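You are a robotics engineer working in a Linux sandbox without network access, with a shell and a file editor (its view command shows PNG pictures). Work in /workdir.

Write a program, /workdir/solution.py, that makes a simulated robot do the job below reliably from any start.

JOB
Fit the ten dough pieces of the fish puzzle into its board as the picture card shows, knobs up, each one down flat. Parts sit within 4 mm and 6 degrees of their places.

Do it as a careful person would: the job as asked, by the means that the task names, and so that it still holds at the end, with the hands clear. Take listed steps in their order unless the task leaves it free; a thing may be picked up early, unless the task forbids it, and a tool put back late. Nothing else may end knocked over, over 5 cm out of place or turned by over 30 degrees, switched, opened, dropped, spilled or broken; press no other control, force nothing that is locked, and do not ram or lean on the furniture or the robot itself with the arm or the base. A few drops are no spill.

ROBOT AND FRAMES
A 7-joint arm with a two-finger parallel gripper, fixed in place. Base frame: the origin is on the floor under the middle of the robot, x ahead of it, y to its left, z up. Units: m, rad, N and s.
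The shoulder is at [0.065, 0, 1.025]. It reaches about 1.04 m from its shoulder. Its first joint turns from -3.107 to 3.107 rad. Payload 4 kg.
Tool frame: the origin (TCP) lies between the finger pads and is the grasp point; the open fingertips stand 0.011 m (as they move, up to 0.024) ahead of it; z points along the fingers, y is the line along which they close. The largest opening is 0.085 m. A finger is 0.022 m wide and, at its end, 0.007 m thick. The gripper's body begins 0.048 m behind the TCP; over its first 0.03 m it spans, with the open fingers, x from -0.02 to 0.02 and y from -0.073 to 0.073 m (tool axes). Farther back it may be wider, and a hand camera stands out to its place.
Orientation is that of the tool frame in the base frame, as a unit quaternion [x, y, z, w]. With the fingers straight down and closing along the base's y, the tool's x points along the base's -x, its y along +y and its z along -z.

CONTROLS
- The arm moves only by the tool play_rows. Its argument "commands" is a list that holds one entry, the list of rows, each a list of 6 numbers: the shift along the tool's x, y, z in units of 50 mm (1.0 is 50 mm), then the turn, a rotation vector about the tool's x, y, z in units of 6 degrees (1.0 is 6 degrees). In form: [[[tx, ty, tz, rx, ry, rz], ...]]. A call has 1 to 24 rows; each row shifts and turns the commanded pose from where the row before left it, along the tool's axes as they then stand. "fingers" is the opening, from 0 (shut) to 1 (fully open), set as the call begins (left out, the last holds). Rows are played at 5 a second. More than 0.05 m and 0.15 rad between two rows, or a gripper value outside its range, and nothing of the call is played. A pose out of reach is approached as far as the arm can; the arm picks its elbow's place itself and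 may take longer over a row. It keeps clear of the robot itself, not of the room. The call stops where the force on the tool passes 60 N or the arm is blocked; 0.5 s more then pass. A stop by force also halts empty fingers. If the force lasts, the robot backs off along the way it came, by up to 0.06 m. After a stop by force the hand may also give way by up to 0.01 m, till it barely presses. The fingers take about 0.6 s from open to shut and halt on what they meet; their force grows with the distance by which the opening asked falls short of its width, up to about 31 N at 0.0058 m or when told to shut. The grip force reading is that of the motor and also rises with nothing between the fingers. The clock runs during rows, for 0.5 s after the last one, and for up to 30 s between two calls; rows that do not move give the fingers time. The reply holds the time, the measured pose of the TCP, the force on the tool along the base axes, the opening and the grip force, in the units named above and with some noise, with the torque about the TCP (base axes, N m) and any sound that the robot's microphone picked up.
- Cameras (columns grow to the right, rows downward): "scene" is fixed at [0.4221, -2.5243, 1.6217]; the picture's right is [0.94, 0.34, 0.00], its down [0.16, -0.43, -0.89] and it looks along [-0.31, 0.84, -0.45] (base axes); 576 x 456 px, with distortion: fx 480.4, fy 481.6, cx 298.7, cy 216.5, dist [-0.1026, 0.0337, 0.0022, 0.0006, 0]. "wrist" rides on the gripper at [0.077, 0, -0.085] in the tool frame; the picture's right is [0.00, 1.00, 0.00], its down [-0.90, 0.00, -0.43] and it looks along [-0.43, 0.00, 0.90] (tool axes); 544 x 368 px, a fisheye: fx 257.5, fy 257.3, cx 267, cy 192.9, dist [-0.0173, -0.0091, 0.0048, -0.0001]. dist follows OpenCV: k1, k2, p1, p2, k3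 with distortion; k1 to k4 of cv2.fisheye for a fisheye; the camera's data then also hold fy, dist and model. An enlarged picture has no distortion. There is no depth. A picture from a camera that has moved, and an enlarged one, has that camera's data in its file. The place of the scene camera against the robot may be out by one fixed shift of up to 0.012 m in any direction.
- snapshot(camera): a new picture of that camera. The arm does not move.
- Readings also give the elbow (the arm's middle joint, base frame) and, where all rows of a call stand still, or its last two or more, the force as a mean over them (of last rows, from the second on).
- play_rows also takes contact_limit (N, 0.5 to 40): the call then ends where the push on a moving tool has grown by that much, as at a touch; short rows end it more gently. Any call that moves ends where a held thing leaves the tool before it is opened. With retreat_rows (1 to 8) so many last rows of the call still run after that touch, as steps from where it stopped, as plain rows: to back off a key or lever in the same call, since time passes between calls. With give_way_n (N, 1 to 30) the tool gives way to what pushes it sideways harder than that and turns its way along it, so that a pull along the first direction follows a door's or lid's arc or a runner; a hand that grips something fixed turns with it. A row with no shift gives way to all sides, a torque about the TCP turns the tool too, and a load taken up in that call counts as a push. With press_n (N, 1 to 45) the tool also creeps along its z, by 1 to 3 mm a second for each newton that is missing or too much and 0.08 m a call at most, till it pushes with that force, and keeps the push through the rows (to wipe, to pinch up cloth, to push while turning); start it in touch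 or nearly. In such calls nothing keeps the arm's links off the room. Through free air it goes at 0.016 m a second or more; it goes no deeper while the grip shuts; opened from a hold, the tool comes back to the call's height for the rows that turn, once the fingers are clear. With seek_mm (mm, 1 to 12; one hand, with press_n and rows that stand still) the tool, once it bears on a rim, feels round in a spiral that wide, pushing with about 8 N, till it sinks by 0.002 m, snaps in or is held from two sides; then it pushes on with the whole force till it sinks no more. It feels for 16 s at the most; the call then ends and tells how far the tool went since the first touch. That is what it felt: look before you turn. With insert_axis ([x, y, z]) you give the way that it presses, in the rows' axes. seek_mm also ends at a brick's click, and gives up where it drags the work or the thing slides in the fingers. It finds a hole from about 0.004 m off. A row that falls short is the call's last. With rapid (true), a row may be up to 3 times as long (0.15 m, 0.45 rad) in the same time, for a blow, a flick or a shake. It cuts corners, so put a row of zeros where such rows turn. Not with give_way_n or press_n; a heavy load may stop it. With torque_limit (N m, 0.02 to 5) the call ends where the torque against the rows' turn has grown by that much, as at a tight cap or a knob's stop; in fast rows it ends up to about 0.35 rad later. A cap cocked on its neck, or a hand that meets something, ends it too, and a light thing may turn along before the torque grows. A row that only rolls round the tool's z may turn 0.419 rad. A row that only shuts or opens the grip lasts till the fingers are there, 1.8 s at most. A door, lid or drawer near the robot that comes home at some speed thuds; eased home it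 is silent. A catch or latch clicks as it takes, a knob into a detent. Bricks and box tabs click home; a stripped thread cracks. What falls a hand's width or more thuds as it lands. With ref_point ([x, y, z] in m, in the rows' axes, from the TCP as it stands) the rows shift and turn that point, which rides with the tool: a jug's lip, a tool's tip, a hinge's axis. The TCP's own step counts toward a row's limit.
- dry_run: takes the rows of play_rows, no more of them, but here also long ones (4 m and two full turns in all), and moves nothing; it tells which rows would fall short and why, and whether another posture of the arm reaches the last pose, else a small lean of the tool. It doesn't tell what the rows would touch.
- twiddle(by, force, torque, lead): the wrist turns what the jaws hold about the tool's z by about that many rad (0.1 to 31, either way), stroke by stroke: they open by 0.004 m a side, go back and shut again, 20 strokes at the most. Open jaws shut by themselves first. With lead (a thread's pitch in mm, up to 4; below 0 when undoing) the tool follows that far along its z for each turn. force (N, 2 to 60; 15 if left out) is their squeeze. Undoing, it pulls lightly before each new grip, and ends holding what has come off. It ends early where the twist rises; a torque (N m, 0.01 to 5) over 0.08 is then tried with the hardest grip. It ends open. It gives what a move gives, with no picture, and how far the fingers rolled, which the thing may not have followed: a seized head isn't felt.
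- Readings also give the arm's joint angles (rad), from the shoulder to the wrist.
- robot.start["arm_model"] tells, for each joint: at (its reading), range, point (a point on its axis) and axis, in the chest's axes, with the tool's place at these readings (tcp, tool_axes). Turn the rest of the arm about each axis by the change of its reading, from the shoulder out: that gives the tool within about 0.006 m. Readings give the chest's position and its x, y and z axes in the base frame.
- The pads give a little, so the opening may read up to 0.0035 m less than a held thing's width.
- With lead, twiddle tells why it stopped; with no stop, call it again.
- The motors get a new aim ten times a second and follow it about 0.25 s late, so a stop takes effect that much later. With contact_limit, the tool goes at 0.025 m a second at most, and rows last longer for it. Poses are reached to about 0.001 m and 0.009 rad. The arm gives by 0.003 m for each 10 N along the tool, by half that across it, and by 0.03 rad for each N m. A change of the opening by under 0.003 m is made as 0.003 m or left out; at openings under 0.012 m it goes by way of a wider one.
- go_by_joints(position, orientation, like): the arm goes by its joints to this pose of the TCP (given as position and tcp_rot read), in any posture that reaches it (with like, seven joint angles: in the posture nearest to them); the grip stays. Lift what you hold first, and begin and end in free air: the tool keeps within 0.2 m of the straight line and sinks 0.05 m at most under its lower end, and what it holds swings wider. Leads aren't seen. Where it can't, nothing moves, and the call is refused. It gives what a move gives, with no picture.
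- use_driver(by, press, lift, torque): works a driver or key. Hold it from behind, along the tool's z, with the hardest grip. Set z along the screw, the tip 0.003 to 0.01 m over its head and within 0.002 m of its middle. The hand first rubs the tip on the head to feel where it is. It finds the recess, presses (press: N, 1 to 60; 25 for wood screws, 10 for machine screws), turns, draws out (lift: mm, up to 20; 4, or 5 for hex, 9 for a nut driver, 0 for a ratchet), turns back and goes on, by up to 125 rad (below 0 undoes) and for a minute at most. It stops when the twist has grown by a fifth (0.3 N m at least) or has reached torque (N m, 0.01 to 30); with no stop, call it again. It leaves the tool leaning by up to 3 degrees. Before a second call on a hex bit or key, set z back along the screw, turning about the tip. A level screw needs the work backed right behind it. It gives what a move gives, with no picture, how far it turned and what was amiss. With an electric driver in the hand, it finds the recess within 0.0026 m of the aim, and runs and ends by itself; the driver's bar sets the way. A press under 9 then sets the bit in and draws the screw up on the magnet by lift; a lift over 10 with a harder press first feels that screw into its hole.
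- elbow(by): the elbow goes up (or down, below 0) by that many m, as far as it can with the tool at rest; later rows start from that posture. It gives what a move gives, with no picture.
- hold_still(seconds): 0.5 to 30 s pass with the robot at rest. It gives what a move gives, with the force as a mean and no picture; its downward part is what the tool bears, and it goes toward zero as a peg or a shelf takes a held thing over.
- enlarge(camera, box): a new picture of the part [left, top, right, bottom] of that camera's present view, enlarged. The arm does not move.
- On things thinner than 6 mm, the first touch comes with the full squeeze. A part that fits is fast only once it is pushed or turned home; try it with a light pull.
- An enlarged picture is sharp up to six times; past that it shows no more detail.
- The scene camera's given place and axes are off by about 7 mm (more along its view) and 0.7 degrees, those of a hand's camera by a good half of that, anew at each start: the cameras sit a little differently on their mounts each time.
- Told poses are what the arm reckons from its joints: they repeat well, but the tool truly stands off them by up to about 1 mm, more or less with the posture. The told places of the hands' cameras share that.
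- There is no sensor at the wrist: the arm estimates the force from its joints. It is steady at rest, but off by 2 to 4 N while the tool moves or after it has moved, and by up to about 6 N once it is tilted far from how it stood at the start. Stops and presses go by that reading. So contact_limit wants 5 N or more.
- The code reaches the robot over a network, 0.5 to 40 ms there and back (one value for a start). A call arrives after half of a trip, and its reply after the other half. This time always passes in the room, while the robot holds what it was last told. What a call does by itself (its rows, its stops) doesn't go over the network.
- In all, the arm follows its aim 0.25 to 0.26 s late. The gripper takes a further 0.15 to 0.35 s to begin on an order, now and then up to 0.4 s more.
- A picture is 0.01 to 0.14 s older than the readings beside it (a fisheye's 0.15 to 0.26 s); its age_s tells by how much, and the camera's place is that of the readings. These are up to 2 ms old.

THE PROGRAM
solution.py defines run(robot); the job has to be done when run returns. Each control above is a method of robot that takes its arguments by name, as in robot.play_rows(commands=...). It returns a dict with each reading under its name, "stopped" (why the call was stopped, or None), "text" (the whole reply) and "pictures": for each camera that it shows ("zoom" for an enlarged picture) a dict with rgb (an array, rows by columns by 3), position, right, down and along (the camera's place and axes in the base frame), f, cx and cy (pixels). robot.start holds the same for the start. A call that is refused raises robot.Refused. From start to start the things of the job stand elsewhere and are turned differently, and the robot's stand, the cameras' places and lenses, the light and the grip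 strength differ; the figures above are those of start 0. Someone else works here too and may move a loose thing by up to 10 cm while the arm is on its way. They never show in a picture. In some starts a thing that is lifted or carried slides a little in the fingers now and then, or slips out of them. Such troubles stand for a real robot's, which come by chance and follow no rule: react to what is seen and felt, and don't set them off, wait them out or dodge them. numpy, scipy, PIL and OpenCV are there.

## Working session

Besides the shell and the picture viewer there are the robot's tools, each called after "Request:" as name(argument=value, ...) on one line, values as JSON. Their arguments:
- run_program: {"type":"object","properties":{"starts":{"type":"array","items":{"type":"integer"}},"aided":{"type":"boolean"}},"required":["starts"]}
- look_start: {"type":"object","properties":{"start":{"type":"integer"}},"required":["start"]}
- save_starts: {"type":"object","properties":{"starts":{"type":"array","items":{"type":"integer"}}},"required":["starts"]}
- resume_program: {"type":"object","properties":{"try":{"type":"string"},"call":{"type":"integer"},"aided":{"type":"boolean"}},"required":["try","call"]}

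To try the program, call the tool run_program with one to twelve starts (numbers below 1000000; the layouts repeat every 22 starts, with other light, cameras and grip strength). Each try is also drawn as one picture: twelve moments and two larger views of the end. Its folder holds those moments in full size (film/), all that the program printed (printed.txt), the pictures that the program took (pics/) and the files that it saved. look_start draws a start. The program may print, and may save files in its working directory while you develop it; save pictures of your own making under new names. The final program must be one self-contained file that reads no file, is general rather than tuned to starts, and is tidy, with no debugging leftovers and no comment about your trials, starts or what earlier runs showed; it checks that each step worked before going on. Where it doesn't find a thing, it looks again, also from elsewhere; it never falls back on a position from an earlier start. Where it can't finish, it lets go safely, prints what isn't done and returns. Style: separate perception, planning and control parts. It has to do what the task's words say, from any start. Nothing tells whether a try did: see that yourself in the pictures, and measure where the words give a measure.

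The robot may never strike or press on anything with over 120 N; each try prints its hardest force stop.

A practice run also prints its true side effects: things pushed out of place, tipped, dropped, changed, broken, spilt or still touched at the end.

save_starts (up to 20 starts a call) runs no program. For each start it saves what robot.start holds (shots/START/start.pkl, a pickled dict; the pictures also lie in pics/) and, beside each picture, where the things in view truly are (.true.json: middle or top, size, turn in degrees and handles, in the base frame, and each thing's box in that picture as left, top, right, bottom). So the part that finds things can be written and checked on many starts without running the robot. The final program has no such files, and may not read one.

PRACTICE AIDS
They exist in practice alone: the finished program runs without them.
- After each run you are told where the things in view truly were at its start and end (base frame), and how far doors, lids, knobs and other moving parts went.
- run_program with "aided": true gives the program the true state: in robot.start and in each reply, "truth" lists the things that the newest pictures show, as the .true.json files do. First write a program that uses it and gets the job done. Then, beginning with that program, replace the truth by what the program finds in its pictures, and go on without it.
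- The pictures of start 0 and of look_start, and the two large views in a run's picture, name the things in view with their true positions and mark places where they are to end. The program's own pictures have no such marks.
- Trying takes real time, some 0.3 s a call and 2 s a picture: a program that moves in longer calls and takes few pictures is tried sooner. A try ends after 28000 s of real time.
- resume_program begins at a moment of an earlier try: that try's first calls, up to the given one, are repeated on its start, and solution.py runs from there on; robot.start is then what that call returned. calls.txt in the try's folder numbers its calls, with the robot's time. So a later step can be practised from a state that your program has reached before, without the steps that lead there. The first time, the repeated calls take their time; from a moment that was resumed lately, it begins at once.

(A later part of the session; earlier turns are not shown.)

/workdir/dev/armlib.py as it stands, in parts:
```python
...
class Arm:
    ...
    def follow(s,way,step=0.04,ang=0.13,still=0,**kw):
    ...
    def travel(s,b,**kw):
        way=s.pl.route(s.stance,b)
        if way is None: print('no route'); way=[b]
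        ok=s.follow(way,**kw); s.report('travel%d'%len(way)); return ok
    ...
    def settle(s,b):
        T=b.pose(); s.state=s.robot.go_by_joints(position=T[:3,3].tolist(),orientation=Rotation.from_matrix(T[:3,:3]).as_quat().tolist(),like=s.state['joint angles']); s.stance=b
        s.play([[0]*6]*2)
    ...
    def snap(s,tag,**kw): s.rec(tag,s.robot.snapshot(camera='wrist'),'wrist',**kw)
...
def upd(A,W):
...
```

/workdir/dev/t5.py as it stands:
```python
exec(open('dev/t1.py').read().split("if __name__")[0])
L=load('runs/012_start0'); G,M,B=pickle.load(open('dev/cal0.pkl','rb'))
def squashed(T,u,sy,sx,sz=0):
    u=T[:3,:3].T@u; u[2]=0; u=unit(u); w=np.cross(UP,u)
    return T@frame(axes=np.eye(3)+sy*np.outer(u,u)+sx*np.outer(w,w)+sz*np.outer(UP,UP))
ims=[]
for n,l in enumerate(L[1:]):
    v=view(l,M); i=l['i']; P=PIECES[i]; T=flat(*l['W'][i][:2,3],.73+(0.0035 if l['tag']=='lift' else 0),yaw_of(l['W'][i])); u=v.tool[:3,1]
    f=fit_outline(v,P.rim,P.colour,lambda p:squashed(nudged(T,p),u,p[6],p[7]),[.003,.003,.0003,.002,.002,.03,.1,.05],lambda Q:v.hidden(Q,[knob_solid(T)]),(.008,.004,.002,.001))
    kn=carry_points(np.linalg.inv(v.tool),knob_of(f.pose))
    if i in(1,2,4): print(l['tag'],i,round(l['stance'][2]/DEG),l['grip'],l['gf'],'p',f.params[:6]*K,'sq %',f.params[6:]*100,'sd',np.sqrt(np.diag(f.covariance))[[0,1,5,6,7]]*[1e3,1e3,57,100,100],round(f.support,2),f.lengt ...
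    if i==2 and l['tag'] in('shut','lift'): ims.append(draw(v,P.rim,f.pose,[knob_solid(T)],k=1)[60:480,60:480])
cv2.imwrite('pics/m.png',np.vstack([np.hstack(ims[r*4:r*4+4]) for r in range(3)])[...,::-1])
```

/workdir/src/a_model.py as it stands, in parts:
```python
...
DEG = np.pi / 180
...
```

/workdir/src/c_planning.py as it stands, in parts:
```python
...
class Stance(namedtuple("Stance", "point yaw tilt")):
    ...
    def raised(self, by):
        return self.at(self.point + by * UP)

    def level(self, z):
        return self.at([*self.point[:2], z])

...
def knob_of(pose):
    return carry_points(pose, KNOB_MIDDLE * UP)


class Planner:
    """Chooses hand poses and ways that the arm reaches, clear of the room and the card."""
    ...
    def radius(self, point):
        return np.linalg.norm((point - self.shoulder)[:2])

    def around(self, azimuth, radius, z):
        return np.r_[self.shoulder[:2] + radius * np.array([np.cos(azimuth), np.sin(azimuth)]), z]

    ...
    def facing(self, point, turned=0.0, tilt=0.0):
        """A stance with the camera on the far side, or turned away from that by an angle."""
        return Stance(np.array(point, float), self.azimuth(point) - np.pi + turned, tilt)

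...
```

```bash
cd /workdir; for d in runs/019*; do echo $d; sort -s -k1,1 $d/out.txt | sed 's#0\.7/##g'; done
```

```text
runs/019_start3
0.110 2 0 1.1/12.3/8.3 11.6/6.7 11.2/6.6 11.2/5.9 0.8/11.2/5.8 11.2/5.5
0.110 2 1 1.1/12.3/7.9 0.8/11.6/6.1 11.2/5.4 11.2/5.6 11.2/5.5 11.2/6.5
0.110 2 2 1.2/12.3/8.1 11.6/6.1 11.6/5.6 11.6/5.8 11.2/5.1 0.8/11.2/5.6
0.120 3 0 1.7/12.0/4.2 0.8/12.0/3.7 12.0/3.7 12.0/3.4 12.0/3.2 12.0/3.6
0.120 3 1 1.2/12.7/6.2 12.0/4.6 12.0/4.0 12.0/3.8 12.0/4.4 0.8/12.0/3.4
0.120 3 2 1.3/12.7/5.5 0.8/12.0/4.2 12.0/3.9 12.0/3.7 12.0/3.9 12.0/3.5
0.128 5 0 1.3/13.1/5.3 12.3/4.3 12.3/3.4 12.0/3.4 12.0/2.8 12.0/3.2
0.128 5 1 1.1/13.1/5.2 12.3/4.0 12.3/3.4 0.8/12.0/3.6 12.0/3.2 12.0/3.8
0.128 5 2 1.0/13.1/5.6 12.3/4.0 0.8/12.3/3.9 12.0/3.3 12.0/3.0 12.0/3.4
0.135 7 0 1.2/13.1/4.9 12.3/3.8 1.3/11.6/20.9 13.7/0.2S 12.3/2.3 12.3/1.9
0.142 0 0 1.1/12.3/0.1 12.3/0.0 0.8/12.3/0.2 12.3/0.1 12.3/0.2 12.3/0.1
0.142 0 1 1.2/12.3/0.1 12.3/0.1 0.8/12.3/0.2 12.3/0.0 12.3/0.1 12.3/0.0
0.142 0 2 1.2/12.3/0.1 12.3/0.1 0.8/12.3/0.0 12.3/0.1 12.3/0.1 12.3/0.1
0.142 8 0 1.4/13.1/2.1 13.1/1.0 12.7/1.1 0.8/12.7/1.1 12.7/1.1 12.7/1.0
0.142 8 1 1.2/13.1/2.3 12.7/2.1 12.7/1.4 12.7/1.7 0.8/12.7/1.2 12.7/1.5
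0.142 8 2 1.2/13.1/3.3 12.7/2.6 12.7/2.2 12.7/1.8 0.8/12.7/1.9 12.3/1.7
0.150 1 0 1.2/13.7/2.2 0.8/13.1/1.3 12.7/1.3 12.7/1.4 12.7/0.7 12.7/1.2
0.150 1 1 1.2/13.7/0.8 13.1/1.0 13.1/1.8 13.1/1.2 0.8/13.1/0.8 13.1/0.9
0.150 1 2 1.1/13.1/2.1 13.1/1.4 13.1/0.8 0.8/12.7/1.5 12.7/1.0 12.7/0.8
0.150 9 0 1.2/13.1/1.7 13.1/1.6 13.1/1.1 12.7/1.1 0.8/12.7/0.6 12.7/1.3
0.150 9 1 1.6/13.7/0.8 13.7/1.0 13.7/1.1 13.7/0.9 13.7/1.0 0.8/13.7/1.0
0.150 9 2 1.1/13.1/1.3 0.8/13.1/1.3 13.1/1.2 13.1/0.4 13.1/1.3 12.7/1.3
free 0.11:1.1/9.7/0.0 0.12:1.1/10.8/0.1 0.128:1.1/10.8/0.0 0.135:1.2/11.6/0.1 0.142:0.9/11.6/0.0 0.15:1.1/12.7/0.1 1.2/0.0/18.0 0.0/18.0
runs/019_start4
0.110 3 0 1.7/11.6/7.2 11.2/6.1 11.2/5.9 11.2/6.4 11.2/6.6 11.2/6.7
0.110 3 1 1.2/12.0/10.7 0.8/11.2/8.6 1.3/11.2/5.8 11.2/5.8 11.2/6.0 11.2/5.9
0.110 3 2 1.3/12.0/7.8 11.2/5.7 11.2/5.6 11.2/4.7 11.2/5.0 11.2/5.2
0.110 9 0 1.1/12.0/8.2 11.6/5.7 11.6/6.4 11.6/6.0 11.6/5.4 11.6/6.5
0.110 9 1 1.2/12.0/7.4 11.6/5.8 0.8/11.6/5.2 11.6/5.7 11.6/6.1 11.6/5.4
0.110 9 2 1.1/12.3/8.5 0.8/11.6/6.7 11.6/5.7 11.6/6.4 11.6/5.4 11.6/6.2
0.120 4 0 1.1/12.3/9.9 1.4/11.6/0.0 0.4/11.6/1.1S 11.2/2.7 10.8/2.4 10.8/1.9
0.128 5 0 0.9/12.7/5.1 12.0/3.5 12.0/3.0 12.0/3.3 12.0/3.3 12.0/3.2
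0.128 5 1 1.2/12.3/4.8 12.0/2.9 12.0/3.5 12.0/2.8 12.0/2.5 12.0/2.2
0.128 5 2 1.2/12.7/4.5 12.0/3.6 12.0/2.6 12.0/3.1 12.0/3.5 12.0/3.3
0.135 6 0 1.8/11.6/0.6 13.1/3.9S 12.3/3.2 12.3/2.3 12.3/2.9 12.3/2.4
0.142 0 0 1.1/13.1/3.2 12.7/2.4 12.3/2.5 12.3/2.4 12.3/1.6 12.3/2.1
0.142 0 1 1.2/12.7/12.1 0.9/13.1/4.3S 12.7/3.1 12.3/2.3 0.8/12.3/2.4 0.6/12.3/1.8
0.142 7 0 1.1/13.1/2.7 12.7/2.2 0.8/12.7/1.2 0.6/12.7/1.4 0.8/12.7/1.3 12.7/1.4
0.142 7 1 2.0/21.7/0.1S 1.2/11.6/0.0 1.2/12.3/1.1 12.3/0.9 12.3/1.1 12.3/0.3
0.150 2 0 1.3/13.1/2.7 12.7/1.7 12.7/1.2 12.7/1.3 12.7/1.7 12.7/0.8
0.150 2 1 1.1/13.7/1.6 13.1/1.2 13.1/1.1 13.1/0.6 13.1/1.3 13.1/0.4
0.150 2 2 1.1/13.7/1.1 13.7/1.4 13.7/1.2 13.7/1.2 13.7/0.7 13.7/1.1
0.150 8 0 1.3/13.7/1.2 13.7/1.0 13.7/1.0 13.7/0.7 13.7/1.0 0.8/13.7/0.8
0.150 8 1 1.1/13.7/2.4 13.1/1.5 13.1/1.0 13.1/1.3 12.7/1.1 12.7/0.6
0.150 8 2 1.2/13.7/1.0 13.1/0.9 13.1/1.4 13.1/0.8 13.1/0.7 13.1/1.2
free 0.11:1.1/9.7/0.1 0.12:1.1/9.7/0.1 0.128:1.1/10.4/0.0 0.135:1.3/11.6/0.1 0.142:1.5/12.3/0.0 0.15:1.1/12.3/0.0 1.1/0.0/23.8 0.0/23.2
runs/019_start5
0.110 0 0 1.6/12.5/8.4 11.5/6.9 11.5/5.7 0.8/11.5/5.8 11.5/5.5 11.5/5.6
0.110 0 1 1.4/12.5/9.5 11.5/7.4 11.2/6.9 0.8/11.2/6.7 11.2/6.8 11.2/6.2
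0.110 0 2 2.0/12.2/5.9 11.5/5.1 0.8/11.5/4.2 11.5/4.9 11.5/4.9 11.5/4.6
0.110 7 0 1.0/12.2/7.7 11.5/6.0 11.2/5.1 11.2/5.8 0.8/11.2/5.5 11.2/5.5
0.110 7 1 1.2/12.5/8.1 11.5/5.2 11.5/4.8 11.5/5.2 0.8/11.5/5.0 11.5/4.9
0.110 7 2 1.3/11.5/7.7 11.2/6.7 0.8/11.2/6.1 11.2/6.5 11.2/6.5 11.2/6.3
0.120 2 0 1.5/12.8/4.9 12.2/4.1 0.8/12.2/3.8 12.2/3.7 12.2/3.6 12.2/3.6
0.120 2 1 1.2/12.8/5.8 12.2/4.5 12.2/4.3 12.2/4.4 12.2/4.0 0.8/12.2/3.7
0.120 2 2 1.1/12.8/6.3 12.2/4.8 0.8/12.2/3.7 12.2/3.5 12.2/4.0 12.2/3.5
0.120 9 0 1.1/12.5/7.0 11.5/4.4 0.8/11.5/4.6 11.5/4.2 11.5/4.8 11.5/5.1
0.120 9 1 1.2/12.5/5.8 0.8/12.2/3.9 12.2/3.9 12.2/3.9 12.2/3.9 12.2/3.6
0.120 9 2 1.8/12.2/5.0 12.2/4.4 12.2/3.6 0.8/12.2/4.7 12.2/4.0 12.2/3.6
0.128 3 0 1.2/12.8/5.0 12.5/3.5 12.5/3.3 12.5/2.9 0.8/12.2/2.6 12.2/2.8
0.128 3 1 1.2/12.8/3.9 12.5/3.6 12.5/3.7 12.5/2.8 0.8/12.5/2.8 12.5/2.9
0.128 3 2 1.2/12.8/4.6 12.5/3.8 12.5/3.2 12.5/3.1 12.5/3.1 0.8/12.5/2.6
0.135 4 0 1.2/13.1/3.4 1.3/11.2/26.5 0.9/12.2/0.6S 12.2/0.5 12.2/0.5 12.2/0.4
0.142 5 0 0.9/13.4/3.4 13.1/2.2 12.8/1.6 0.8/12.8/1.9 12.8/1.9 12.8/1.6
0.142 5 1 1.0/13.1/11.4 1.1/13.1/3.6S 12.8/2.9 12.8/2.1 12.8/1.8 0.8/12.8/2.4
0.150 6 0 1.2/13.1/2.2 13.1/1.3 12.8/1.0 12.8/0.8 12.8/1.4 12.8/0.7
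0.150 6 1 1.2/13.4/0.7 13.1/1.0 13.1/0.7 13.1/0.9 13.1/1.1 13.1/0.5
0.150 6 2 1.6/13.4/0.6 0.8/13.4/1.1 13.4/1.3 13.4/1.0 13.4/1.0 13.4/0.2
free 0.11:1.1/9.0/0.1 0.12:1.1/9.9/0.1 0.128:1.3/10.9/0.1 0.135:1.1/12.2/0.0 0.142:1.1/12.2/0.0 0.15:1.1/12.8/0.1 1.1/0.0/21.6 0.8/0.0/21.9
runs/019_start6
0.110 1 0 1.2/11.5/9.5 11.2/7.8 11.2/7.5 11.2/7.1 10.8/7.0 0.8/10.8/7.2
0.110 1 1 1.1/12.0/10.3 1.4/11.2/5.8 11.2/6.5 11.2/6.4 11.2/6.4 0.8/11.2/6.3
0.110 1 2 1.2/12.0/9.9 11.2/8.3 1.2/9.6/29.3 1.0/10.8/4.4S 10.3/2.6 10.3/2.7
0.110 8 0 1.2/11.5/11.9 10.8/9.4 1.2/10.8/6.3 10.8/5.8 10.8/6.3 0.8/10.8/5.5
0.110 8 1 1.1/12.0/9.5 0.8/11.2/6.5 10.8/7.1 10.8/7.3 10.8/6.9 10.8/6.8
0.110 8 2 1.2/11.5/9.7 11.2/6.7 11.2/6.6 10.8/6.7 0.8/10.8/6.3 10.8/6.7
0.120 2 0 1.2/12.4/8.3 0.8/11.5/6.0 11.5/5.5 11.5/5.6 11.5/5.8 0.8/11.5/5.7
0.120 2 1 1.6/12.0/6.7 11.5/5.4 11.5/5.4 11.5/5.1 11.5/5.2 0.8/11.5/4.5
0.120 2 2 1.1/12.0/7.4 0.8/11.5/5.4 11.5/5.7 11.5/5.6 11.5/5.8 11.5/4.4
0.120 9 0 1.4/11.5/13.0 1.5/11.2/12.6 1.4/10.0/10.5S 10.8/0.0 10.8/1.2 0.8/10.8/0.8
0.128 3 0 1.3/12.4/5.6 12.0/4.3 0.8/12.0/4.4 12.0/3.7 12.0/3.9 12.0/3.9
0.128 3 1 1.2/12.4/6.3 1.7/17.3/1.8S 0.4/11.2/2.3S 11.2/1.8 11.2/1.3 0.8/11.2/1.2
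0.135 4 0 1.2/10.8/0.0 0.8/10.8/0.1 10.8/0.1 10.8/0.0 10.8/0.0 10.8/0.0
0.135 4 1 1.2/10.8/0.0 10.8/0.0 10.8/0.2 10.8/0.1 0.8/10.8/0.0 10.8/0.1
0.135 4 2 1.2/10.8/0.1 10.8/0.0 10.8/0.0 10.8/0.1 10.8/0.1 0.8/10.8/0.1
0.142 5 0 1.2/13.2/2.8 12.7/2.2 12.7/1.5 12.7/2.4 12.7/2.0 0.8/12.7/1.6
0.142 5 1 1.1/12.7/13.5 0.9/17.3/2.7S 0.8/12.7/2.8 12.7/2.4 12.4/1.9 12.4/2.4
0.150 0 0 1.2/13.2/2.3 13.2/1.1 13.2/1.4 13.2/1.3 13.2/0.9 0.8/13.2/1.1
0.150 0 1 1.2/13.7/1.5 13.2/0.8 13.2/1.1 13.2/0.7 0.8/13.2/0.9 13.2/0.9
0.150 0 2 1.9/12.7/0.1S 0.8/12.7/1.0 12.7/0.9 12.7/0.7 12.7/0.4 12.7/0.5
0.150 6 0 1.1/13.2/2.8 0.8/13.2/1.4 12.7/1.7 12.7/1.2 12.7/1.4 12.7/1.3
0.150 6 1 1.1/13.7/1.4 13.2/0.7 13.2/1.1 13.2/0.6 0.8/13.2/0.6 13.2/1.4
0.150 6 2 1.2/13.7/1.6 13.7/0.8 0.8/13.7/0.4 13.2/0.8 13.2/1.0 13.2/0.1
free 0.11:1.2/9.6/0.0 0.12:1.1/9.6/0.1 0.128:1.3/10.3/0.0 0.135:1.5/11.5/0.0 0.142:1.1/12.4/0.0 0.15:1.2/12.4/0.1 1.1/0.0/24.1 0.0/24.6
runs/019_start7
0.110 4 0 1.3/11.6/9.1 11.2/8.1 11.2/8.0 11.2/8.1 11.2/7.6 11.2/7.4
0.110 4 1 1.2/11.9/8.9 11.6/6.6 11.6/6.3 11.6/5.5 11.6/5.8 11.6/6.3
0.110 4 2 1.2/11.6/8.3 11.2/6.5 11.2/6.3 11.2/6.0 11.2/6.9 11.2/6.4
0.120 5 0 1.3/11.9/8.3 11.6/6.0 11.6/5.2 11.6/6.0 11.6/5.0 11.6/5.3
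0.120 5 1 1.2/12.2/7.2 11.6/5.1 11.6/5.1 11.6/4.8 11.6/5.0 0.8/11.6/4.7
0.120 5 2 1.4/11.9/6.6 11.6/4.6 11.6/4.3 11.6/4.7 11.6/3.9 11.6/4.7
0.128 0 0 1.2/12.9/5.1 12.2/3.6 12.2/2.8 1.5/17.3/2.0S 11.2/1.9 10.9/1.9
0.128 6 0 1.2/12.9/3.8 1.2/18.7/0.1 0.5/18.4/2.3S 1.2/10.5/17.6 9.2/13.3 0.8/9.2/13.0
0.135 1 0 1.1/13.3/3.6 12.9/2.7 1.2/8.8/26.5 0.6/11.9/0.0S 11.6/0.0 11.6/0.1
0.135 7 0 1.2/12.9/4.6 12.2/3.2 12.2/3.0 12.2/2.8 12.2/3.5 12.2/2.5
0.135 7 1 1.1/13.3/3.3 1.3/9.9/29.1 11.6/0.0S 0.8/11.6/0.0 11.6/0.1 11.6/0.1
0.142 2 0 1.2/13.3/3.8 12.9/3.1 12.9/2.0 12.2/1.4 0.8/12.2/1.9 12.2/1.6
0.142 2 1 1.3/13.3/2.7 1.7/12.2/2.3 12.2/1.9 12.2/2.1 12.2/1.4 12.2/2.9
0.142 2 2 1.2/13.3/3.0 13.3/2.2 12.9/1.7 1.2/11.6/7.6 11.6/6.0 0.8/11.6/6.0
0.142 8 0 1.2/12.9/3.7 12.2/2.3 12.2/1.7 12.2/2.1 12.2/2.1 0.8/12.2/1.9
0.142 8 1 1.1/13.3/2.0 12.9/1.3 12.9/1.1 12.9/1.9 12.9/1.9 12.9/1.9
0.142 8 2 1.3/12.9/3.2 12.9/2.2 12.2/2.5 12.2/1.7 12.2/1.8 12.2/1.9
0.150 3 0 1.2/13.6/1.4 13.3/0.2 13.3/0.5 13.3/1.0 13.3/0.6 13.3/1.3
0.150 3 1 1.1/13.6/1.5 13.6/1.3 13.3/0.8 13.3/0.3 0.8/13.3/0.4 13.3/0.8
0.150 3 2 1.1/13.6/1.1 0.8/13.6/1.0 13.6/0.9 13.6/0.3 13.6/0.3 13.6/0.6
0.150 9 0 1.2/13.6/1.2 13.6/1.3 13.6/1.5 13.6/1.0 13.6/0.9 13.6/1.3
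0.150 9 1 1.2/12.9/2.0 12.9/1.7 12.9/1.5 12.9/1.5 12.9/1.5 12.9/1.5
0.150 9 2 1.1/13.3/1.7 0.8/13.3/1.0 13.3/0.8 13.3/1.3 13.3/0.9 13.3/1.5
free 0.11:1.1/9.2/0.0 0.12:1.1/10.5/0.1 0.128:1.1/11.2/0.0 0.135:1.1/11.2/0.1 0.142:1.3/12.2/0.2 0.15:1.1/12.2/0.0 1.1/0.0/30.7 0.8/0.0/30.8
```

```bash
cd /workdir; cat > dev/e10.py <<'EOF'
import time
def run(robot):
    pl=Planner(robot.start); A=Arm(robot,pl); W={}; rng=np.random.default_rng(int(abs(robot.start['position'][0])*1e5)); Z=[[0.]*6]; out=open('out.txt','w')
    def call(rows,**kw):
        t0=A.state['t']; A.state=robot.play_rows(commands=[rows],**kw); s=A.state
        return '%.1f/%.1f/%.1f%s'%(s['t']-t0,s['grip_width']*1e3,s['grip_force'],'S' if s['stopped'] else '')
    A.report=lambda t:None
    A.travel(pl.facing(pl.around(45*DEG,0.52,1.1),0,0.4),still=2); A.snap('over'); upd(A,W)
    w=lambda:'%.1f'%(A.state['grip_width']*1e3)
    for i in range(10):
        if i not in W or not 0.4<pl.radius(W[i][:3,3])<0.76: continue
        a=pl.facing(knob_of(W[i]),0,16*DEG); A.follow([A.stance.level(0.83)]); A.follow([a.level(0.83)],fingers=0.33); A.follow([a.raised(0.03)]); A.settle(a.raised(0.03))
        for k in range(4):
            f=rng.uniform(0.105,0.14); o=[]
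            for j in range(2): o.append(w()); call(Z,fingers=f); o.append(w()); call(Z,fingers=0.33)
            o.append(w()); A.follow([a],step=0.015)
            o.append('|'); o.append(call(Z,fingers=f)); o+=[call(Z) for j in range(4)]
            print('%.2f'%(f*85),i,k,*o,file=out); call(Z,fingers=0.33); A.follow([a.raised(0.03)],step=0.015)
            if 'S' in ''.join(o): break
    out.close()
EOF
cat src/a_model.py src/b1_view.py src/c_planning.py dev/armlib.py dev/e10.py > solution.py
```

```text
(no output)
```

Request:
run_program(starts=[4,7,1], aided=true)

```text
start 4: the program ran to its end; ended at 456 s after 455 calls; force stops 0; side effects: none; picture: runs/020_start4/film.png
truly, at the start (base frame, m): puzzle board middle [0.527, 0.379, 0.738], turned -49.0 degrees; puzzle piece middle [0.737, 0.216, 0.747], turned -64.0 degrees; puzzle piece middle [0.338, 0.282, 0.747], turned 103.0 degrees; puzzle piece middle [0.53, 0.07, 0.747], turned -162.0 degrees; puzzle piece middle [0.372, 0.67, 0.747], turned 55.0 degrees; puzzle piece middle [0.444, 0.168, 0.747], turned -35.0 degrees; puzzle piece middle [0.359, 0.532, 0.747], turned 140.0 degrees; puzzle piece middle [0.667, 0.021, 0.747], turned 113.0 degrees; puzzle piece middle [0.284, 0.565, 0.747], turned -37.0 degrees; puzzle piece middle [0.583, 0.133, 0.747], turned 147.0 degrees; puzzle piece middle [0.249, 0.437, 0.747], turned 35.0 degrees
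truly, at the end (base frame, m): puzzle board middle [0.527, 0.379, 0.738], turned -49.0 degrees; puzzle piece middle [0.737, 0.216, 0.747], turned -65.0 degrees; puzzle piece middle [0.338, 0.282, 0.747], turned 103.0 degrees; puzzle piece middle [0.529, 0.07, 0.747], turned -162.0 degrees; puzzle piece middle [0.455, 0.629, 0.747], turned 52.0 degrees; puzzle piece middle [0.444, 0.168, 0.747], turned -34.0 degrees; puzzle piece middle [0.359, 0.532, 0.747], turned 138.0 degrees; puzzle piece middle [0.667, 0.021, 0.747], turned 114.0 degrees; puzzle piece middle [0.284, 0.565, 0.747], turned -36.0 degrees; puzzle piece middle [0.582, 0.133, 0.747], turned 146.0 degrees; puzzle piece middle [0.25, 0.437, 0.747], turned 34.0 degrees
truly, parts that move: mini oven door turns from 0 (shut) to 88 (open) degrees: -0 at the start, -0 to -0 on the way, -0 at the end

start 7: the program ran to its end; ended at 479 s after 472 calls; force stops 0; side effects: none; picture: runs/020_start7/film.png
truly, at the start (base frame, m): puzzle board middle [0.517, 0.386, 0.738], turned -45.0 degrees; puzzle piece middle [0.773, 0.268, 0.747], turned 106.0 degrees; puzzle piece middle [0.407, 0.206, 0.747], turned -114.0 degrees; puzzle piece middle [0.558, 0.067, 0.747], turned 64.0 degrees; puzzle piece middle [0.466, 0.628, 0.747], turned 42.0 degrees; puzzle piece middle [0.663, 0.134, 0.747], turned 6.0 degrees; puzzle piece middle [0.288, 0.542, 0.747], turned -48.0 degrees; puzzle piece middle [0.237, 0.459, 0.747], turned 35.0 degrees; puzzle piece middle [0.477, 0.102, 0.747], turned 34.0 degrees; puzzle piece middle [0.347, 0.646, 0.747], turned -86.0 degrees
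truly, at the end (base frame, m): puzzle board middle [0.517, 0.386, 0.738], turned -45.0 degrees; puzzle piece middle [0.772, 0.269, 0.747], turned 107.0 degrees; puzzle piece middle [0.407, 0.206, 0.747], turned -114.0 degrees; puzzle piece middle [0.557, 0.067, 0.747], turned 64.0 degrees; puzzle piece middle [0.465, 0.628, 0.747], turned 41.0 degrees; puzzle piece middle [0.663, 0.134, 0.747], turned 7.0 degrees; puzzle piece middle [0.287, 0.543, 0.747], turned -48.0 degrees; puzzle piece middle [0.236, 0.46, 0.747], turned 34.0 degrees; puzzle piece middle [0.477, 0.102, 0.747], turned 34.0 degrees; puzzle piece middle [0.347, 0.646, 0.747], turned -86.0 degrees; picture card middle [0.744, 0.537, 0.858], turned -44.0 degrees
truly, parts that move: mini oven door turns from 0 (shut) to 88 (open) degrees: -0 at the start, -0 to -0 on the way, -0 at the end; top drawer slides from 0 (shut) to 475 (open) mm: 0 at the start, 0 to 0 on the way, 0 at the end; second drawer slides from 0 (shut) to 475 (open) mm: 0 at the start, 0 to 0 on the way, 0 at the end

start 1: the program ran to its end; ended at 410 s after 414 calls; force stops 0; side effects: none; picture: runs/020_start1/film.png
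truly, at the start (base frame, m): puzzle board middle [0.439, 0.486, 0.738], turned -40.0 degrees; puzzle piece middle [0.577, 0.261, 0.747], turned 6.0 degrees; puzzle piece middle [0.248, 0.331, 0.747], turned 46.0 degrees; puzzle piece middle [0.665, 0.348, 0.747], turned 70.0 degrees; puzzle piece middle [0.43, 0.788, 0.747], turned 71.0 degrees; puzzle piece middle [0.353, 0.295, 0.747], turned 100.0 degrees; puzzle piece middle [0.184, 0.41, 0.747], turned -125.0 degrees; puzzle piece middle [0.467, 0.114, 0.747], turned -101.0 degrees; puzzle piece middle [0.155, 0.551, 0.747], turned -84.0 degrees; puzzle piece middle [0.614, 0.137, 0.747], turned -8.0 degrees; puzzle piece middle [0.105, 0.485, 0.747], turned -139.0 degrees
truly, at the end (base frame, m): puzzle board middle [0.439, 0.486, 0.738], turned -40.0 degrees; puzzle piece middle [0.577, 0.26, 0.747], turned 6.0 degrees; puzzle piece middle [0.248, 0.331, 0.747], turned 46.0 degrees; puzzle piece middle [0.664, 0.349, 0.747], turned 70.0 degrees; puzzle piece middle [0.43, 0.788, 0.747], turned 71.0 degrees; puzzle piece middle [0.354, 0.294, 0.747], turned 100.0 degrees; puzzle piece middle [0.254, 0.417, 0.747], turned -131.0 degrees; puzzle piece middle [0.467, 0.116, 0.747], turned -101.0 degrees; puzzle piece middle [0.158, 0.551, 0.747], turned -84.0 degrees; puzzle piece middle [0.614, 0.137, 0.747], turned -7.0 degrees; puzzle piece middle [0.104, 0.485, 0.747], turned -138.0 degrees
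truly, parts that move: mini oven door turns from 0 (shut) to 88 (open) degrees: -0 at the start, -0 to -0 on the way, -0 at the end
```

```bash
cd /workdir; for d in runs/020*; do echo $d; cat $d/out.txt | sed 's#0\.[78]/##g'; done
```

```text
runs/020_start1
10.34 0 0 27.9 9.9 27.9 9.9 27.9 | 1.1/12.8/7.2 12.1/6.1 12.1/4.9 12.1/4.5 11.7/4.7
9.55 0 1 28.4 8.8 27.5 9.7 27.5 | 1.1/12.1/9.2 11.7/7.0 11.7/6.3 11.7/5.8 11.7/6.1
11.45 0 2 27.9 10.8 27.9 10.8 27.9 | 1.1/12.8/6.0 12.3/4.4 12.3/3.6 12.3/3.3 12.3/2.9
11.90 0 3 27.9 12.1 27.9 12.1 27.9 | 1.1/13.2/4.4 12.8/3.2 12.8/1.9 12.8/2.3 12.3/1.4
11.66 2 0 28.4 11.7 28.4 11.7 28.4 | 1.1/12.8/4.5 12.3/3.3 12.3/2.6 12.3/2.8 12.3/2.4
11.35 2 1 27.9 11.2 27.9 11.2 27.9 | 1.1/12.8/4.6 12.3/3.5 12.3/3.1 12.1/2.9 12.1/2.8
10.46 2 2 27.9 10.8 27.9 10.8 27.9 | 1.1/12.8/4.9 12.3/4.0 12.1/3.9 1.2/18.0/0.1 0.5/20.0/0.0S
11.18 4 0 28.4 11.7 28.4 11.7 28.4 | 0.9/13.2/5.1 12.8/3.0 12.3/2.9 12.3/3.3 12.3/2.7
11.04 4 1 27.9 11.2 27.9 11.2 27.9 | 1.1/12.8/4.6 12.3/3.5 12.3/3.4 12.3/2.9 12.3/2.5
10.51 4 2 27.9 10.8 27.9 10.8 27.9 | 1.1/12.8/4.6 12.3/3.8 12.1/2.9 12.1/3.0 12.1/2.0
10.96 4 3 27.5 10.8 27.5 10.8 27.5 | 1.1/12.8/6.3 12.3/4.2 12.1/3.6 12.1/3.7 12.1/3.5
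9.41 5 0 27.5 9.2 28.4 8.8 27.9 | 1.1/9.7/0.0 9.7/0.1 9.7/0.1 9.7/0.1 9.7/0.0
10.90 5 1 27.5 10.8 27.5 10.8 27.5 | 1.1/10.1 10.1 10.1 10.0 10.1
11.37 5 2 27.5 11.7 27.5 11.7 27.5 | 1.1/11.7/0.1 11.7/0.1 11.7/0.2 11.7/0.1 11.7/0.2
9.27 5 3 27.5 9.7 28.4 9.2 27.9 | 1.2/9.9/0.1 9.9/0.1 9.9/0.0 9.9/0.0 9.9/0.0
10.17 6 0 27.9 9.9 27.9 9.9 27.9 | 1.3/12.1/5.5 11.7/4.2 11.7/4.4 11.7/4.1 11.7/4.3
9.23 6 1 28.4 8.4 28.4 9.2 27.9 | 1.2/12.1/9.3 11.2/6.5 11.2/6.4 11.2/5.5 11.2/6.3
11.57 6 2 27.5 11.7 27.5 11.7 27.5 | 1.1/12.8/3.2 12.3/2.5 12.3/1.6 12.3/1.4 12.3/1.6
11.44 6 3 27.9 11.2 27.9 11.2 27.9 | 1.1/12.3/4.0 12.1/2.8 12.1/2.8 12.1/2.4 12.1/2.2
11.29 7 0 27.9 10.8 27.9 10.8 27.9 | 1.3/12.3/4.4 12.3/3.6 12.1/3.6 12.1/2.8 12.1/3.3
9.65 7 1 27.5 9.7 28.4 8.8 27.9 | 1.1/12.3/6.8 11.7/4.8 11.7/4.9 11.7/5.4 11.7/4.4
9.83 7 2 27.9 9.9 27.9 9.9 27.9 | 1.3/12.3/5.6 12.1/4.4 12.1/4.8 12.1/4.3 11.7/3.8
11.04 7 3 28.4 11.2 28.4 11.2 28.4 | 1.1/12.8/4.0 12.3/2.5 12.3/2.5 12.3/2.5 12.3/2.3
9.76 8 0 27.9 9.9 27.9 9.9 27.9 | 1.1/12.1/6.5 11.7/4.9 11.7/4.8 11.7/4.7 11.7/4.4
11.83 8 1 27.9 12.1 27.9 12.1 27.9 | 1.1/13.2/3.1 1.2/12.3/1.5 12.8/2.2 12.8/2.3 12.8/1.5
10.34 8 2 28.4 10.3 28.4 10.3 28.4 | 1.1/12.3/5.9 12.1/3.9 12.1/3.1 12.1/3.7 12.1/3.9
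9.06 8 3 28.4 8.8 27.9 9.9 27.9 | 1.2/12.1/10.2 11.2/7.5 11.2/7.5 11.2/7.0 11.2/6.7
9.51 9 0 28.4 9.2 28.4 8.4 28.4 | 1.1/11.7/8.7 11.2/6.6 11.2/6.1 11.2/6.6 11.2/5.6
10.13 9 1 27.5 9.7 27.5 9.2 28.4 | 1.1/12.1/5.7 11.7/4.0 11.7/4.0 11.7/4.4 11.7/3.7
10.32 9 2 28.4 10.3 28.4 10.3 28.4 | 1.1/12.3/6.4 12.1/4.1 11.7/3.9 11.7/4.1 11.7/3.4
10.72 9 3 28.4 10.3 28.4 10.3 28.4 | 1.1/12.3/6.1 11.7/4.4 11.7/3.8 11.7/4.0 11.7/4.1
runs/020_start4
10.74 0 0 28.3 10.4 28.3 10.4 28.3 | 1.7/12.0/5.4 11.6/4.3 11.6/4.0 11.6/3.6 11.6/4.4
9.71 0 1 28.3 9.1 27.9 10.1 27.9 | 1.1/12.0/11.9 1.4/14.7 14.6 14.4 14.5
10.99 0 2 27.6 10.8 27.6 10.8 27.6 | 1.1/12.0/4.1 12.0/3.2 11.6/2.2 11.6/2.3 11.6/2.2
9.16 0 3 28.3 9.1 27.9 8.4 28.3 | 1.3/11.2/7.9 16.0 16.9 16.5 15.8
9.51 2 0 28.3 8.7 27.6 9.1 28.3 | 1.1/12.0/8.3 11.2/6.1 11.2/6.1 11.2/6.2 11.2/5.6
9.13 2 1 27.9 10.1 27.9 10.1 27.9 | 1.1/11.6/9.8 11.2/7.5 16.6 16.6 16.2
10.50 2 2 28.3 10.4 28.3 10.4 28.3 | 1.0/12.3/5.1 12.0/3.2 11.6/2.9 11.6/2.9 11.6/2.9
10.93 2 3 28.3 10.4 28.3 10.4 28.3 | 1.2/12.3/4.2 0.6/12.0/3.3 11.6/2.9 11.6/3.0 11.6/3.1
9.40 3 0 28.3 8.7 27.9 10.1 27.9 | 1.1/10.1/0.0 10.1/0.0 10.1/0.0 10.1/0.1 10.1/0.0
9.68 3 1 27.9 10.1 27.9 10.1 27.9 | 1.1/10.1/0.1 10.1/0.0 10.1/0.0 10.1/0.0 10.1/0.1
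9.58 3 2 27.9 10.1 27.9 10.1 27.9 | 1.1/10.1/0.0 10.1/0.1 10.1/0.0 10.1/0.1 10.1/0.1
11.39 3 3 27.9 10.8 27.9 10.8 27.9 | 0.9/10.1 10.0 10.1 10.1 10.0
9.89 4 0 27.9 10.1 27.9 10.1 27.9 | 1.1/12.3/7.9 11.6/5.6 11.6/5.0 11.6/5.4 11.6/5.2
11.19 4 1 27.9 11.2 27.9 11.2 27.9 | 0.9/13.1/4.6 12.7/4.2 12.3/3.0 12.3/1.8 12.3/2.1
9.86 4 2 27.9 10.1 27.9 10.1 27.9 | 1.2/12.3/8.8 11.6/6.0 11.6/6.3 11.6/5.3 11.6/5.1
10.74 4 3 27.9 11.2 27.9 11.2 27.9 | 1.1/12.7/6.0 12.0/4.4 12.0/4.1 12.0/4.0 12.0/3.6
9.22 5 0 28.3 8.7 27.9 10.1 27.9 | 1.1/11.2/9.1 1.2/15.0 15.6 15.9 15.6
10.73 5 1 28.3 10.4 28.3 10.4 28.3 | 1.1/12.0/3.7 11.6/2.6 11.6/2.8 11.6/2.7 0.6/11.6/2.7
9.24 5 2 28.3 8.7 27.9 10.1 27.9 | 1.1/11.6/8.6 16.3 15.8 15.4 15.9
9.71 5 3 28.3 8.7 27.6 9.7 28.3 | 1.1/11.6/6.3 11.2/5.3 11.2/4.4 11.2/4.7 11.2/5.0
11.87 6 0 27.6 11.6 27.6 11.6 27.6 | 1.1/13.1/3.0 12.7/2.3 12.7/2.4 12.7/2.0 12.7/2.0
11.17 6 1 28.3 11.6 28.3 11.6 28.3 | 1.1/12.7/4.9 12.0/3.7 12.0/3.8 12.0/3.6 12.0/3.3
11.67 6 2 28.3 11.6 28.3 11.6 28.3 | 1.1/12.7/3.7 12.7/2.9 12.3/1.5 12.3/1.8 12.3/2.3
9.47 6 3 28.3 8.7 27.6 9.1 28.3 | 1.1/12.3/7.7 11.6/5.6 11.6/6.0 11.6/5.2 11.6/4.8
10.47 7 0 27.6 10.8 27.6 10.8 27.6 | 1.1/12.7/5.9 12.0/4.4 12.0/3.9 12.0/4.3 12.0/4.4
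10.83 7 1 28.3 10.4 28.3 10.4 28.3 | 1.1/12.3/4.9 12.0/3.5 12.0/3.3 12.0/3.5 12.0/3.4
10.38 7 2 28.3 10.4 28.3 10.4 28.3 | 1.1/12.7/7.1 12.0/5.4 12.0/4.4 11.6/3.5 11.6/3.7
8.97 7 3 28.3 8.4 28.3 9.1 27.9 | 1.2/11.6/8.4 11.2/6.8 11.2/6.5 11.2/6.0 11.2/6.1
10.95 8 0 28.3 11.2 28.3 11.2 28.3 | 1.1/12.7/6.6 12.0/4.7 12.0/2.9 12.0/3.8 12.0/3.8
10.34 8 1 28.3 10.4 28.3 10.4 28.3 | 1.2/12.3/6.1 0.6/12.0/4.5 12.0/4.6 11.6/4.1 11.6/4.2
9.64 8 2 28.3 8.7 27.9 10.1 27.9 | 1.1/12.3/8.9 11.6/6.6 11.6/6.2 11.6/6.0 11.6/6.0
9.84 8 3 27.9 10.1 27.9 10.1 27.9 | 1.1/12.3/8.7 11.6/6.5 11.6/5.1 11.6/5.4 11.6/5.7
11.14 9 0 27.9 10.8 27.9 10.8 27.9 | 1.1/12.7/4.5 12.3/2.7 12.3/2.6 12.3/2.0 12.3/2.8
11.73 9 1 27.9 12.0 27.9 12.0 27.9 | 2.0/12.0/20.5 0.9/16.7/2.9S 11.6/0.1 11.6/0.1 11.6/0.0
runs/020_start7
9.15 0 0 28.6 9.2 27.9 8.5 28.6 | 1.3/11.2/8.9 11.2/7.7 11.2/8.0 11.2/7.2 11.2/7.6
10.89 0 1 27.5 10.9 27.5 10.9 27.5 | 1.5/12.2/6.7 11.9/4.4 11.9/3.7 11.9/4.2 11.9/3.7
10.02 0 2 27.5 9.2 28.6 10.5 28.6 | 1.1/12.2/6.2 11.9/4.3 11.6/4.3 11.6/4.5 11.6/4.8
11.37 0 3 28.6 11.6 28.6 11.6 28.6 | 1.1/12.9/5.2 12.2/3.3 12.2/2.8 12.2/2.8 12.2/2.2
9.64 1 0 27.9 9.9 27.9 9.9 27.9 | 1.2/11.9/9.9 11.2/7.0 11.2/7.0 11.2/6.9 11.2/7.3
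11.34 1 1 28.6 11.6 28.6 11.6 28.6 | 1.1/13.3/4.5 12.9/3.0 12.2/2.6 1.3/19.7/0.2 0.5/11.2/0.3S
9.81 2 0 27.9 9.9 27.9 9.9 27.9 | 1.1/12.2/7.2 11.6/5.0 11.6/4.7 11.6/4.5 11.6/4.5
8.93 2 1 27.9 8.5 28.6 8.8 27.5 | 1.1/11.6/9.9 11.2/8.2 11.2/7.0 11.2/7.1 11.2/6.9
10.71 2 2 28.6 10.5 28.6 10.5 28.6 | 1.4/12.2/5.8 11.9/4.6 11.6/4.4 11.6/4.0 11.6/3.6
11.87 2 3 28.6 12.2 28.6 12.2 28.6 | 1.1/13.3/2.9 1.3/15.6/0.1 0.5/12.2/1.6S 11.9/1.6 11.9/1.3
10.55 3 0 27.9 10.9 27.9 10.9 27.9 | 1.1/12.2/5.2 11.9/3.5 11.9/3.6 11.9/3.3 11.9/2.9
9.46 3 1 27.5 9.5 28.6 8.8 27.9 | 1.3/11.9/10.6 11.2/7.3 11.2/6.8 11.2/7.5 11.2/7.9
11.39 3 2 28.6 11.6 28.6 11.6 28.6 | 1.1/12.9/4.3 12.2/2.2 12.2/2.4 12.2/2.0 12.2/2.3
11.75 3 3 27.9 11.9 27.9 11.9 27.9 | 1.2/13.3/3.0 12.9/1.8 1.2/8.8/0.1 0.5/15.6/0.2S 11.6/0.0
10.92 4 0 28.6 10.5 28.6 10.5 28.6 | 1.1/12.2/5.8 11.9/4.9 11.6/4.3 11.6/3.6 11.6/3.9
10.17 4 1 28.6 10.5 28.6 10.5 28.6 | 1.1/12.2/6.7 11.9/4.3 11.9/3.7 11.9/4.1 11.9/4.2
10.81 4 2 28.6 10.5 28.6 10.5 28.6 | 1.1/12.2/5.6 11.9/3.9 11.9/3.8 11.9/4.4 11.9/4.5
9.30 4 3 28.6 9.2 27.9 9.9 27.9 | 1.1/11.9/10.2 11.2/7.5 11.2/7.0 11.2/6.9 11.2/7.0
11.82 5 0 27.5 11.6 27.5 11.6 27.5 | 1.1/12.9/3.7 12.2/2.8 12.2/1.8 12.2/2.7 12.2/2.4
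9.05 5 1 28.6 8.8 27.5 9.2 28.6 | 1.1/11.6/10.3 10.9/7.9 10.9/7.4 10.9/7.0 10.9/7.0
11.89 5 2 28.6 11.2 28.6 11.2 28.6 | 1.3/12.2/4.1 11.9/2.8 11.9/2.3 11.9/2.1 11.9/2.3
10.82 5 3 27.9 10.9 27.9 10.9 27.9 | 1.1/12.2/5.5 11.9/3.5 11.6/2.7 11.6/3.1 11.6/3.0
11.13 6 0 28.6 11.6 28.6 11.6 28.6 | 1.2/12.9/4.4 1.2/17.7/0.0 0.5/11.6/0.6S 11.6/0.9 11.6/1.5
11.69 7 0 28.6 11.2 28.6 11.2 28.6 | 1.1/12.9/4.7 12.2/2.7 12.2/3.1 12.2/2.6 12.2/2.4
11.58 7 1 27.9 11.9 27.9 11.9 27.9 | 1.1/13.3/4.1 1.2/12.2/1.9 12.2/1.2 12.2/2.3 12.2/1.7
11.83 7 2 27.9 11.9 27.9 11.9 27.9 | 1.2/13.3/3.2 1.2/12.2/1.4 12.2/1.7 12.2/1.6 12.2/1.9
11.05 7 3 28.6 11.2 28.6 11.2 28.6 | 1.1/12.9/4.3 12.2/3.0 12.2/2.6 12.2/2.6 12.2/2.6
10.70 8 0 27.9 10.9 27.9 10.9 27.9 | 1.2/12.2/4.7 12.2/3.3 11.9/4.2 11.9/3.5 11.9/4.1
9.27 8 1 27.5 9.5 28.6 9.2 28.6 | 1.1/11.6/9.3 11.2/8.4 11.2/7.3 11.2/8.2 11.2/7.3
11.65 8 2 28.6 11.2 28.6 11.2 28.6 | 1.2/12.9/4.2 12.2/2.5 12.2/2.6 12.2/2.5 12.2/2.3
10.40 8 3 27.9 9.9 27.9 9.9 27.9 | 1.1/11.9/5.8 11.6/4.5 11.6/4.7 11.6/4.3 11.6/5.0
11.68 9 0 27.9 11.9 27.9 11.9 27.9 | 1.1/12.9/3.0 1.2/12.2/2.6 12.2/1.9 12.2/1.9 12.2/1.6
10.32 9 1 27.9 9.9 28.6 9.9 28.6 | 1.2/11.9/6.2 11.6/4.3 11.6/4.2 11.6/4.5 11.6/4.5
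9.19 9 2 28.6 8.8 27.5 9.5 28.6 | 1.1/11.2/7.9 11.2/6.4 11.2/6.3 11.2/7.1 11.2/6.0
10.98 9 3 27.5 10.9 27.5 10.9 27.5 | 1.1/11.9/5.1 11.9/4.0 11.9/3.3 11.9/3.5 11.9/3.6
```

```bash
cd /workdir; grep -E "mid|down|hover|end truth|cost" runs/011_start0/printed.txt | cut -c1-170 | head -40; python dev/t5.py | grep -E "shut|lift" | cut -c1-200 | head -24
```

```text
8 cost 0.2 tilt 16 r 0.63 0.67 turn 88
  hover truth [  98.5 -187.    -7.     0.     0.   -87.5] 0
  mid err [-1.1  0.5 -0.6] [-0.1 -0.1 -0.1] q [ 1.02  0.94  0.39  1.32 -0.44  0.68  0.15] elbow drop 0.011 g 0.0119 0.1 F [-1.2, 1.5, 1.2]
  mid truth [  98.5 -187.    -7.     0.     0.   -87.5] 0
  down err [ 0.2 -0.4  0.4] [0.4 0.2 0.3] q [ 1.    0.95  0.37  1.33 -0.44  0.66  0.17] elbow drop 0.011 g 0.0119 0.0 F [-2.8, 0.3, -0.8]
  end truth [  98.5 -187.    -7.     0.     0.   -87.5] 0
3 cost 0.8 tilt 24 r 0.78 0.62 turn -64
1 cost 0.5 tilt 16 r 0.42 0.63 turn 117
  hover truth [ 1.  -0.2 17.   0.   0.  -1. ] 0
  mid err [-0.2 -0.1 -0.5] [-0.1  0.3  0.3] q [ 0.84  0.87  0.05  1.44 -0.32  0.62  0.78] elbow drop 0.002 g 0.0129 1.7 F [0.2, 0.7, 1.0]
  mid truth [-0.  -1.2  6.   0.   0.   0. ] 0
  down err [0.6 0.3 0.8] [ 0.1 -0.2 -0.2] q [ 0.84  0.87  0.05  1.45 -0.32  0.59  0.77] elbow drop 0.002 g 0.0123 2.0 F [-1.6, 0.1, 2.8]
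  end truth [ 1.  -1.2  1.   0.   0.   0. ] 0
0 cost 0.0 tilt 16 r 0.67 0.6 turn 6
  hover truth [-0.2  0.2 17.   0.   0.   0. ] 0
  mid err [-0.6 -0.2 -0.5] [ 0.3  0.1 -0.4] q [ 1.47  1.09  0.82  1.21 -0.49  1.08 -1.35] elbow drop 0.047 g 0.0129 1.3 F [-2.4, -0.2, 0.0]
  mid truth [-0.1  0.2  5.   0.   0.   1. ] 1
  down err [0.1 0.5 0.2] [-0.2 -0.2  0.2] q [ 1.47  1.1   0.82  1.2  -0.49  1.08 -1.35] elbow drop 0.047 g 0.0129 2.0 F [-1.9, 0.5, 2.6]
  end truth [0.8 0.2 1.  0.  0.  0. ] 0
6 cost 0.3 tilt 16 r 0.54 0.62 turn -94
5 cost 2.6 tilt 32 r 0.69 0.6 turn -209
shut 1 0 0.0123 0.7 p [-1.28  0.24  0.01 -0.    0.    0.23] sq % [-10.08   0.7 ] sd [0.21 0.09 0.27 0.51 0.48] 0.94 90 knob [-0.3   0.02 13.59]
lift 1 0 0.0123 0.8 p [-0.71  0.35 -0.01  0.   -0.   -0.31] sq % [-10.03  -0.39] sd [0.22 0.09 0.28 0.46 0.6 ] 0.89 86 knob [ 0.26 -0.36 14.31]
shut 1 0 0.0123 1.0 p [-0.08  0.28 -0.03  0.   -0.    0.27] sq % [-12.27  -7.52] sd [0.11 0.21 0.26 0.7  0.53] 0.8 73 knob [ 0.99  0.17 11.94]
lift 1 0 0.0123 0.6 p [-0.29  1.42 -0.04  0.   -0.   -0.22] sq % [-11.7  -6.5] sd [0.09 0.24 0.29 0.59 0.77] 0.77 70 knob [ 1.51 -0.02 11.63]
shut 1 16 0.0129 0.3 p [-1.1  -0.16 -0.01 -0.    0.   -0.87] sq % [-8.67 -5.02] sd [0.15 0.15 0.39 0.63 0.45] 0.87 68 knob [-3.86 -0.56 15.87]
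lift 1 16 0.0129 1.3 p [-1.65  0.46 -0.01 -0.    0.   -1.02] sq % [-7.76 -4.37] sd [0.15 0.15 0.39 0.63 0.46] 0.87 68 knob [-4.77 -0.65 16.75]
shut 1 16 0.0129 0.1 p [ 0.17  0.55 -0.03  0.   -0.   -0.14] sq % [-9.81 -7.99] sd [0.12 0.16 0.28 0.82 0.48] 0.83 72 knob [-1.74  0.48 13.67]
lift 1 16 0.0129 0.5 p [ 0.39  1.26 -0.04  0.   -0.    0.44] sq % [-11.73 -10.16] sd [0.12 0.17 0.31 0.94 0.48] 0.83 71 knob [-1.29  0.24 14.36]
shut 1 32 0.0129 0.2 p [-1.23  0.64 -0.02  0.    0.   -0.57] sq % [-8.81 -5.07] sd [0.11 0.15 0.4  0.63 0.43] 0.96 67 knob [-4.48 -0.53 16.55]
lift 1 32 0.0129 0.0 p [-1.17  0.72 -0.02  0.    0.   -1.34] sq % [-10.72  -7.19] sd [0.11 0.15 0.4  0.62 0.43] 0.94 67 knob [-3.97 -0.72 17.49]
shut 1 32 0.0119 1.4 p [-0.44  0.56 -0.03  0.   -0.   -0.3 ] sq % [-13.59  -7.97] sd [0.12 0.15 0.32 0.95 0.5 ] 0.71 57 knob [-1.57  0.38 15.32]
lift 1 32 0.0119 1.2 p [-0.32  0.37 -0.03  0.   -0.    0.1 ] sq % [-14.52  -8.22] sd [0.12 0.15 0.37 1.03 0.54] 0.74 55 knob [-1.99  0.12 15.55]
shut 2 0 0.0119 4.1 p [-1.55  0.77 -0.    0.   -0.    0.57] sq % [-13.95   0.22] sd [0.2  0.11 0.23 0.57 0.53] 0.96 99 knob [-0.87 -0.15 14.71]
lift 2 0 0.0115 3.4 p [-1.18 -0.44 -0.    0.   -0.    0.29] sq % [-14.52  -0.03] sd [0.2  0.11 0.22 0.56 0.52] 0.96 99 knob [-0.95  0.29 14.4 ]
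shut 2 0 0.0119 3.4 p [-0.86 -0.07 -0.01  0.   -0.    0.46] sq % [-11.13  -1.31] sd [0.12 0.21 0.3  0.45 0.54] 0.9 92 knob [-0.3  -0.7  11.21]
lift 2 0 0.0119 3.3 p [-1.73 -0.32 -0.01 -0.   -0.01 -0.33] sq % [-11.55  -0.98] sd [0.12 0.21 0.32 0.45 0.54] 0.89 92 knob [-0.64 -0.18 11.21]
shut 2 16 0.0115 4.5 p [-1.77 -0.18 -0.    0.   -0.   -0.31] sq % [-15.28   0.34] sd [0.15 0.14 0.26 0.72 0.51] 0.93 91 knob [-4.31  0.19 15.72]
lift 2 16 0.0115 4.1 p [-0.75  0.01 -0.01  0.   -0.   -0.38] sq % [-16.05   0.27] sd [0.16 0.16 0.28 0.83 0.5 ] 0.95 92 knob [-4.26  0.43 16.16]
shut 2 16 0.0119 3.2 p [-0.96  0.41 -0.01  0.   -0.   -0.2 ] sq % [-12.92  -1.75] sd [0.09 0.17 0.31 0.5  0.5 ] 0.93 88 knob [-2.08 -0.71 13.78]
lift 2 16 0.0119 3.5 p [-1.42 -0.56 -0.01  0.   -0.   -0.33] sq % [-13.39  -1.16] sd [0.1  0.17 0.31 0.5  0.51] 0.95 88 knob [-2.85 -0.36 14.58]
shut 2 32 0.0119 4.8 p [-1.   -0.32 -0.01 -0.   -0.    0.07] sq % [-16.06   0.99] sd [0.12 0.16 0.34 1.09 0.49] 0.93 69 knob [-4.44  0.15 16.36]
lift 2 32 0.0115 4.2 p [-1.86 -0.36 -0.   -0.   -0.   -0.51] sq % [-16.28   1.35] sd [0.12 0.16 0.34 1.07 0.49] 0.95 69 knob [-4.97  0.36 16.95]
shut 2 32 0.0119 4.4 p [-0.72  0.22 -0.01 -0.    0.    0.67] sq % [-12.49  -0.98] sd [0.09 0.17 0.33 0.68 0.53] 0.95 79 knob [-2.75 -0.46 14.7 ]
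lift 2 32 0.0119 3.4 p [-0.81 -0.33 -0.01 -0.    0.    0.52] sq % [-12.92  -0.63] sd [0.09 0.17 0.33 0.69 0.52] 0.95 79 knob [-3.12 -0.42 14.93]
```

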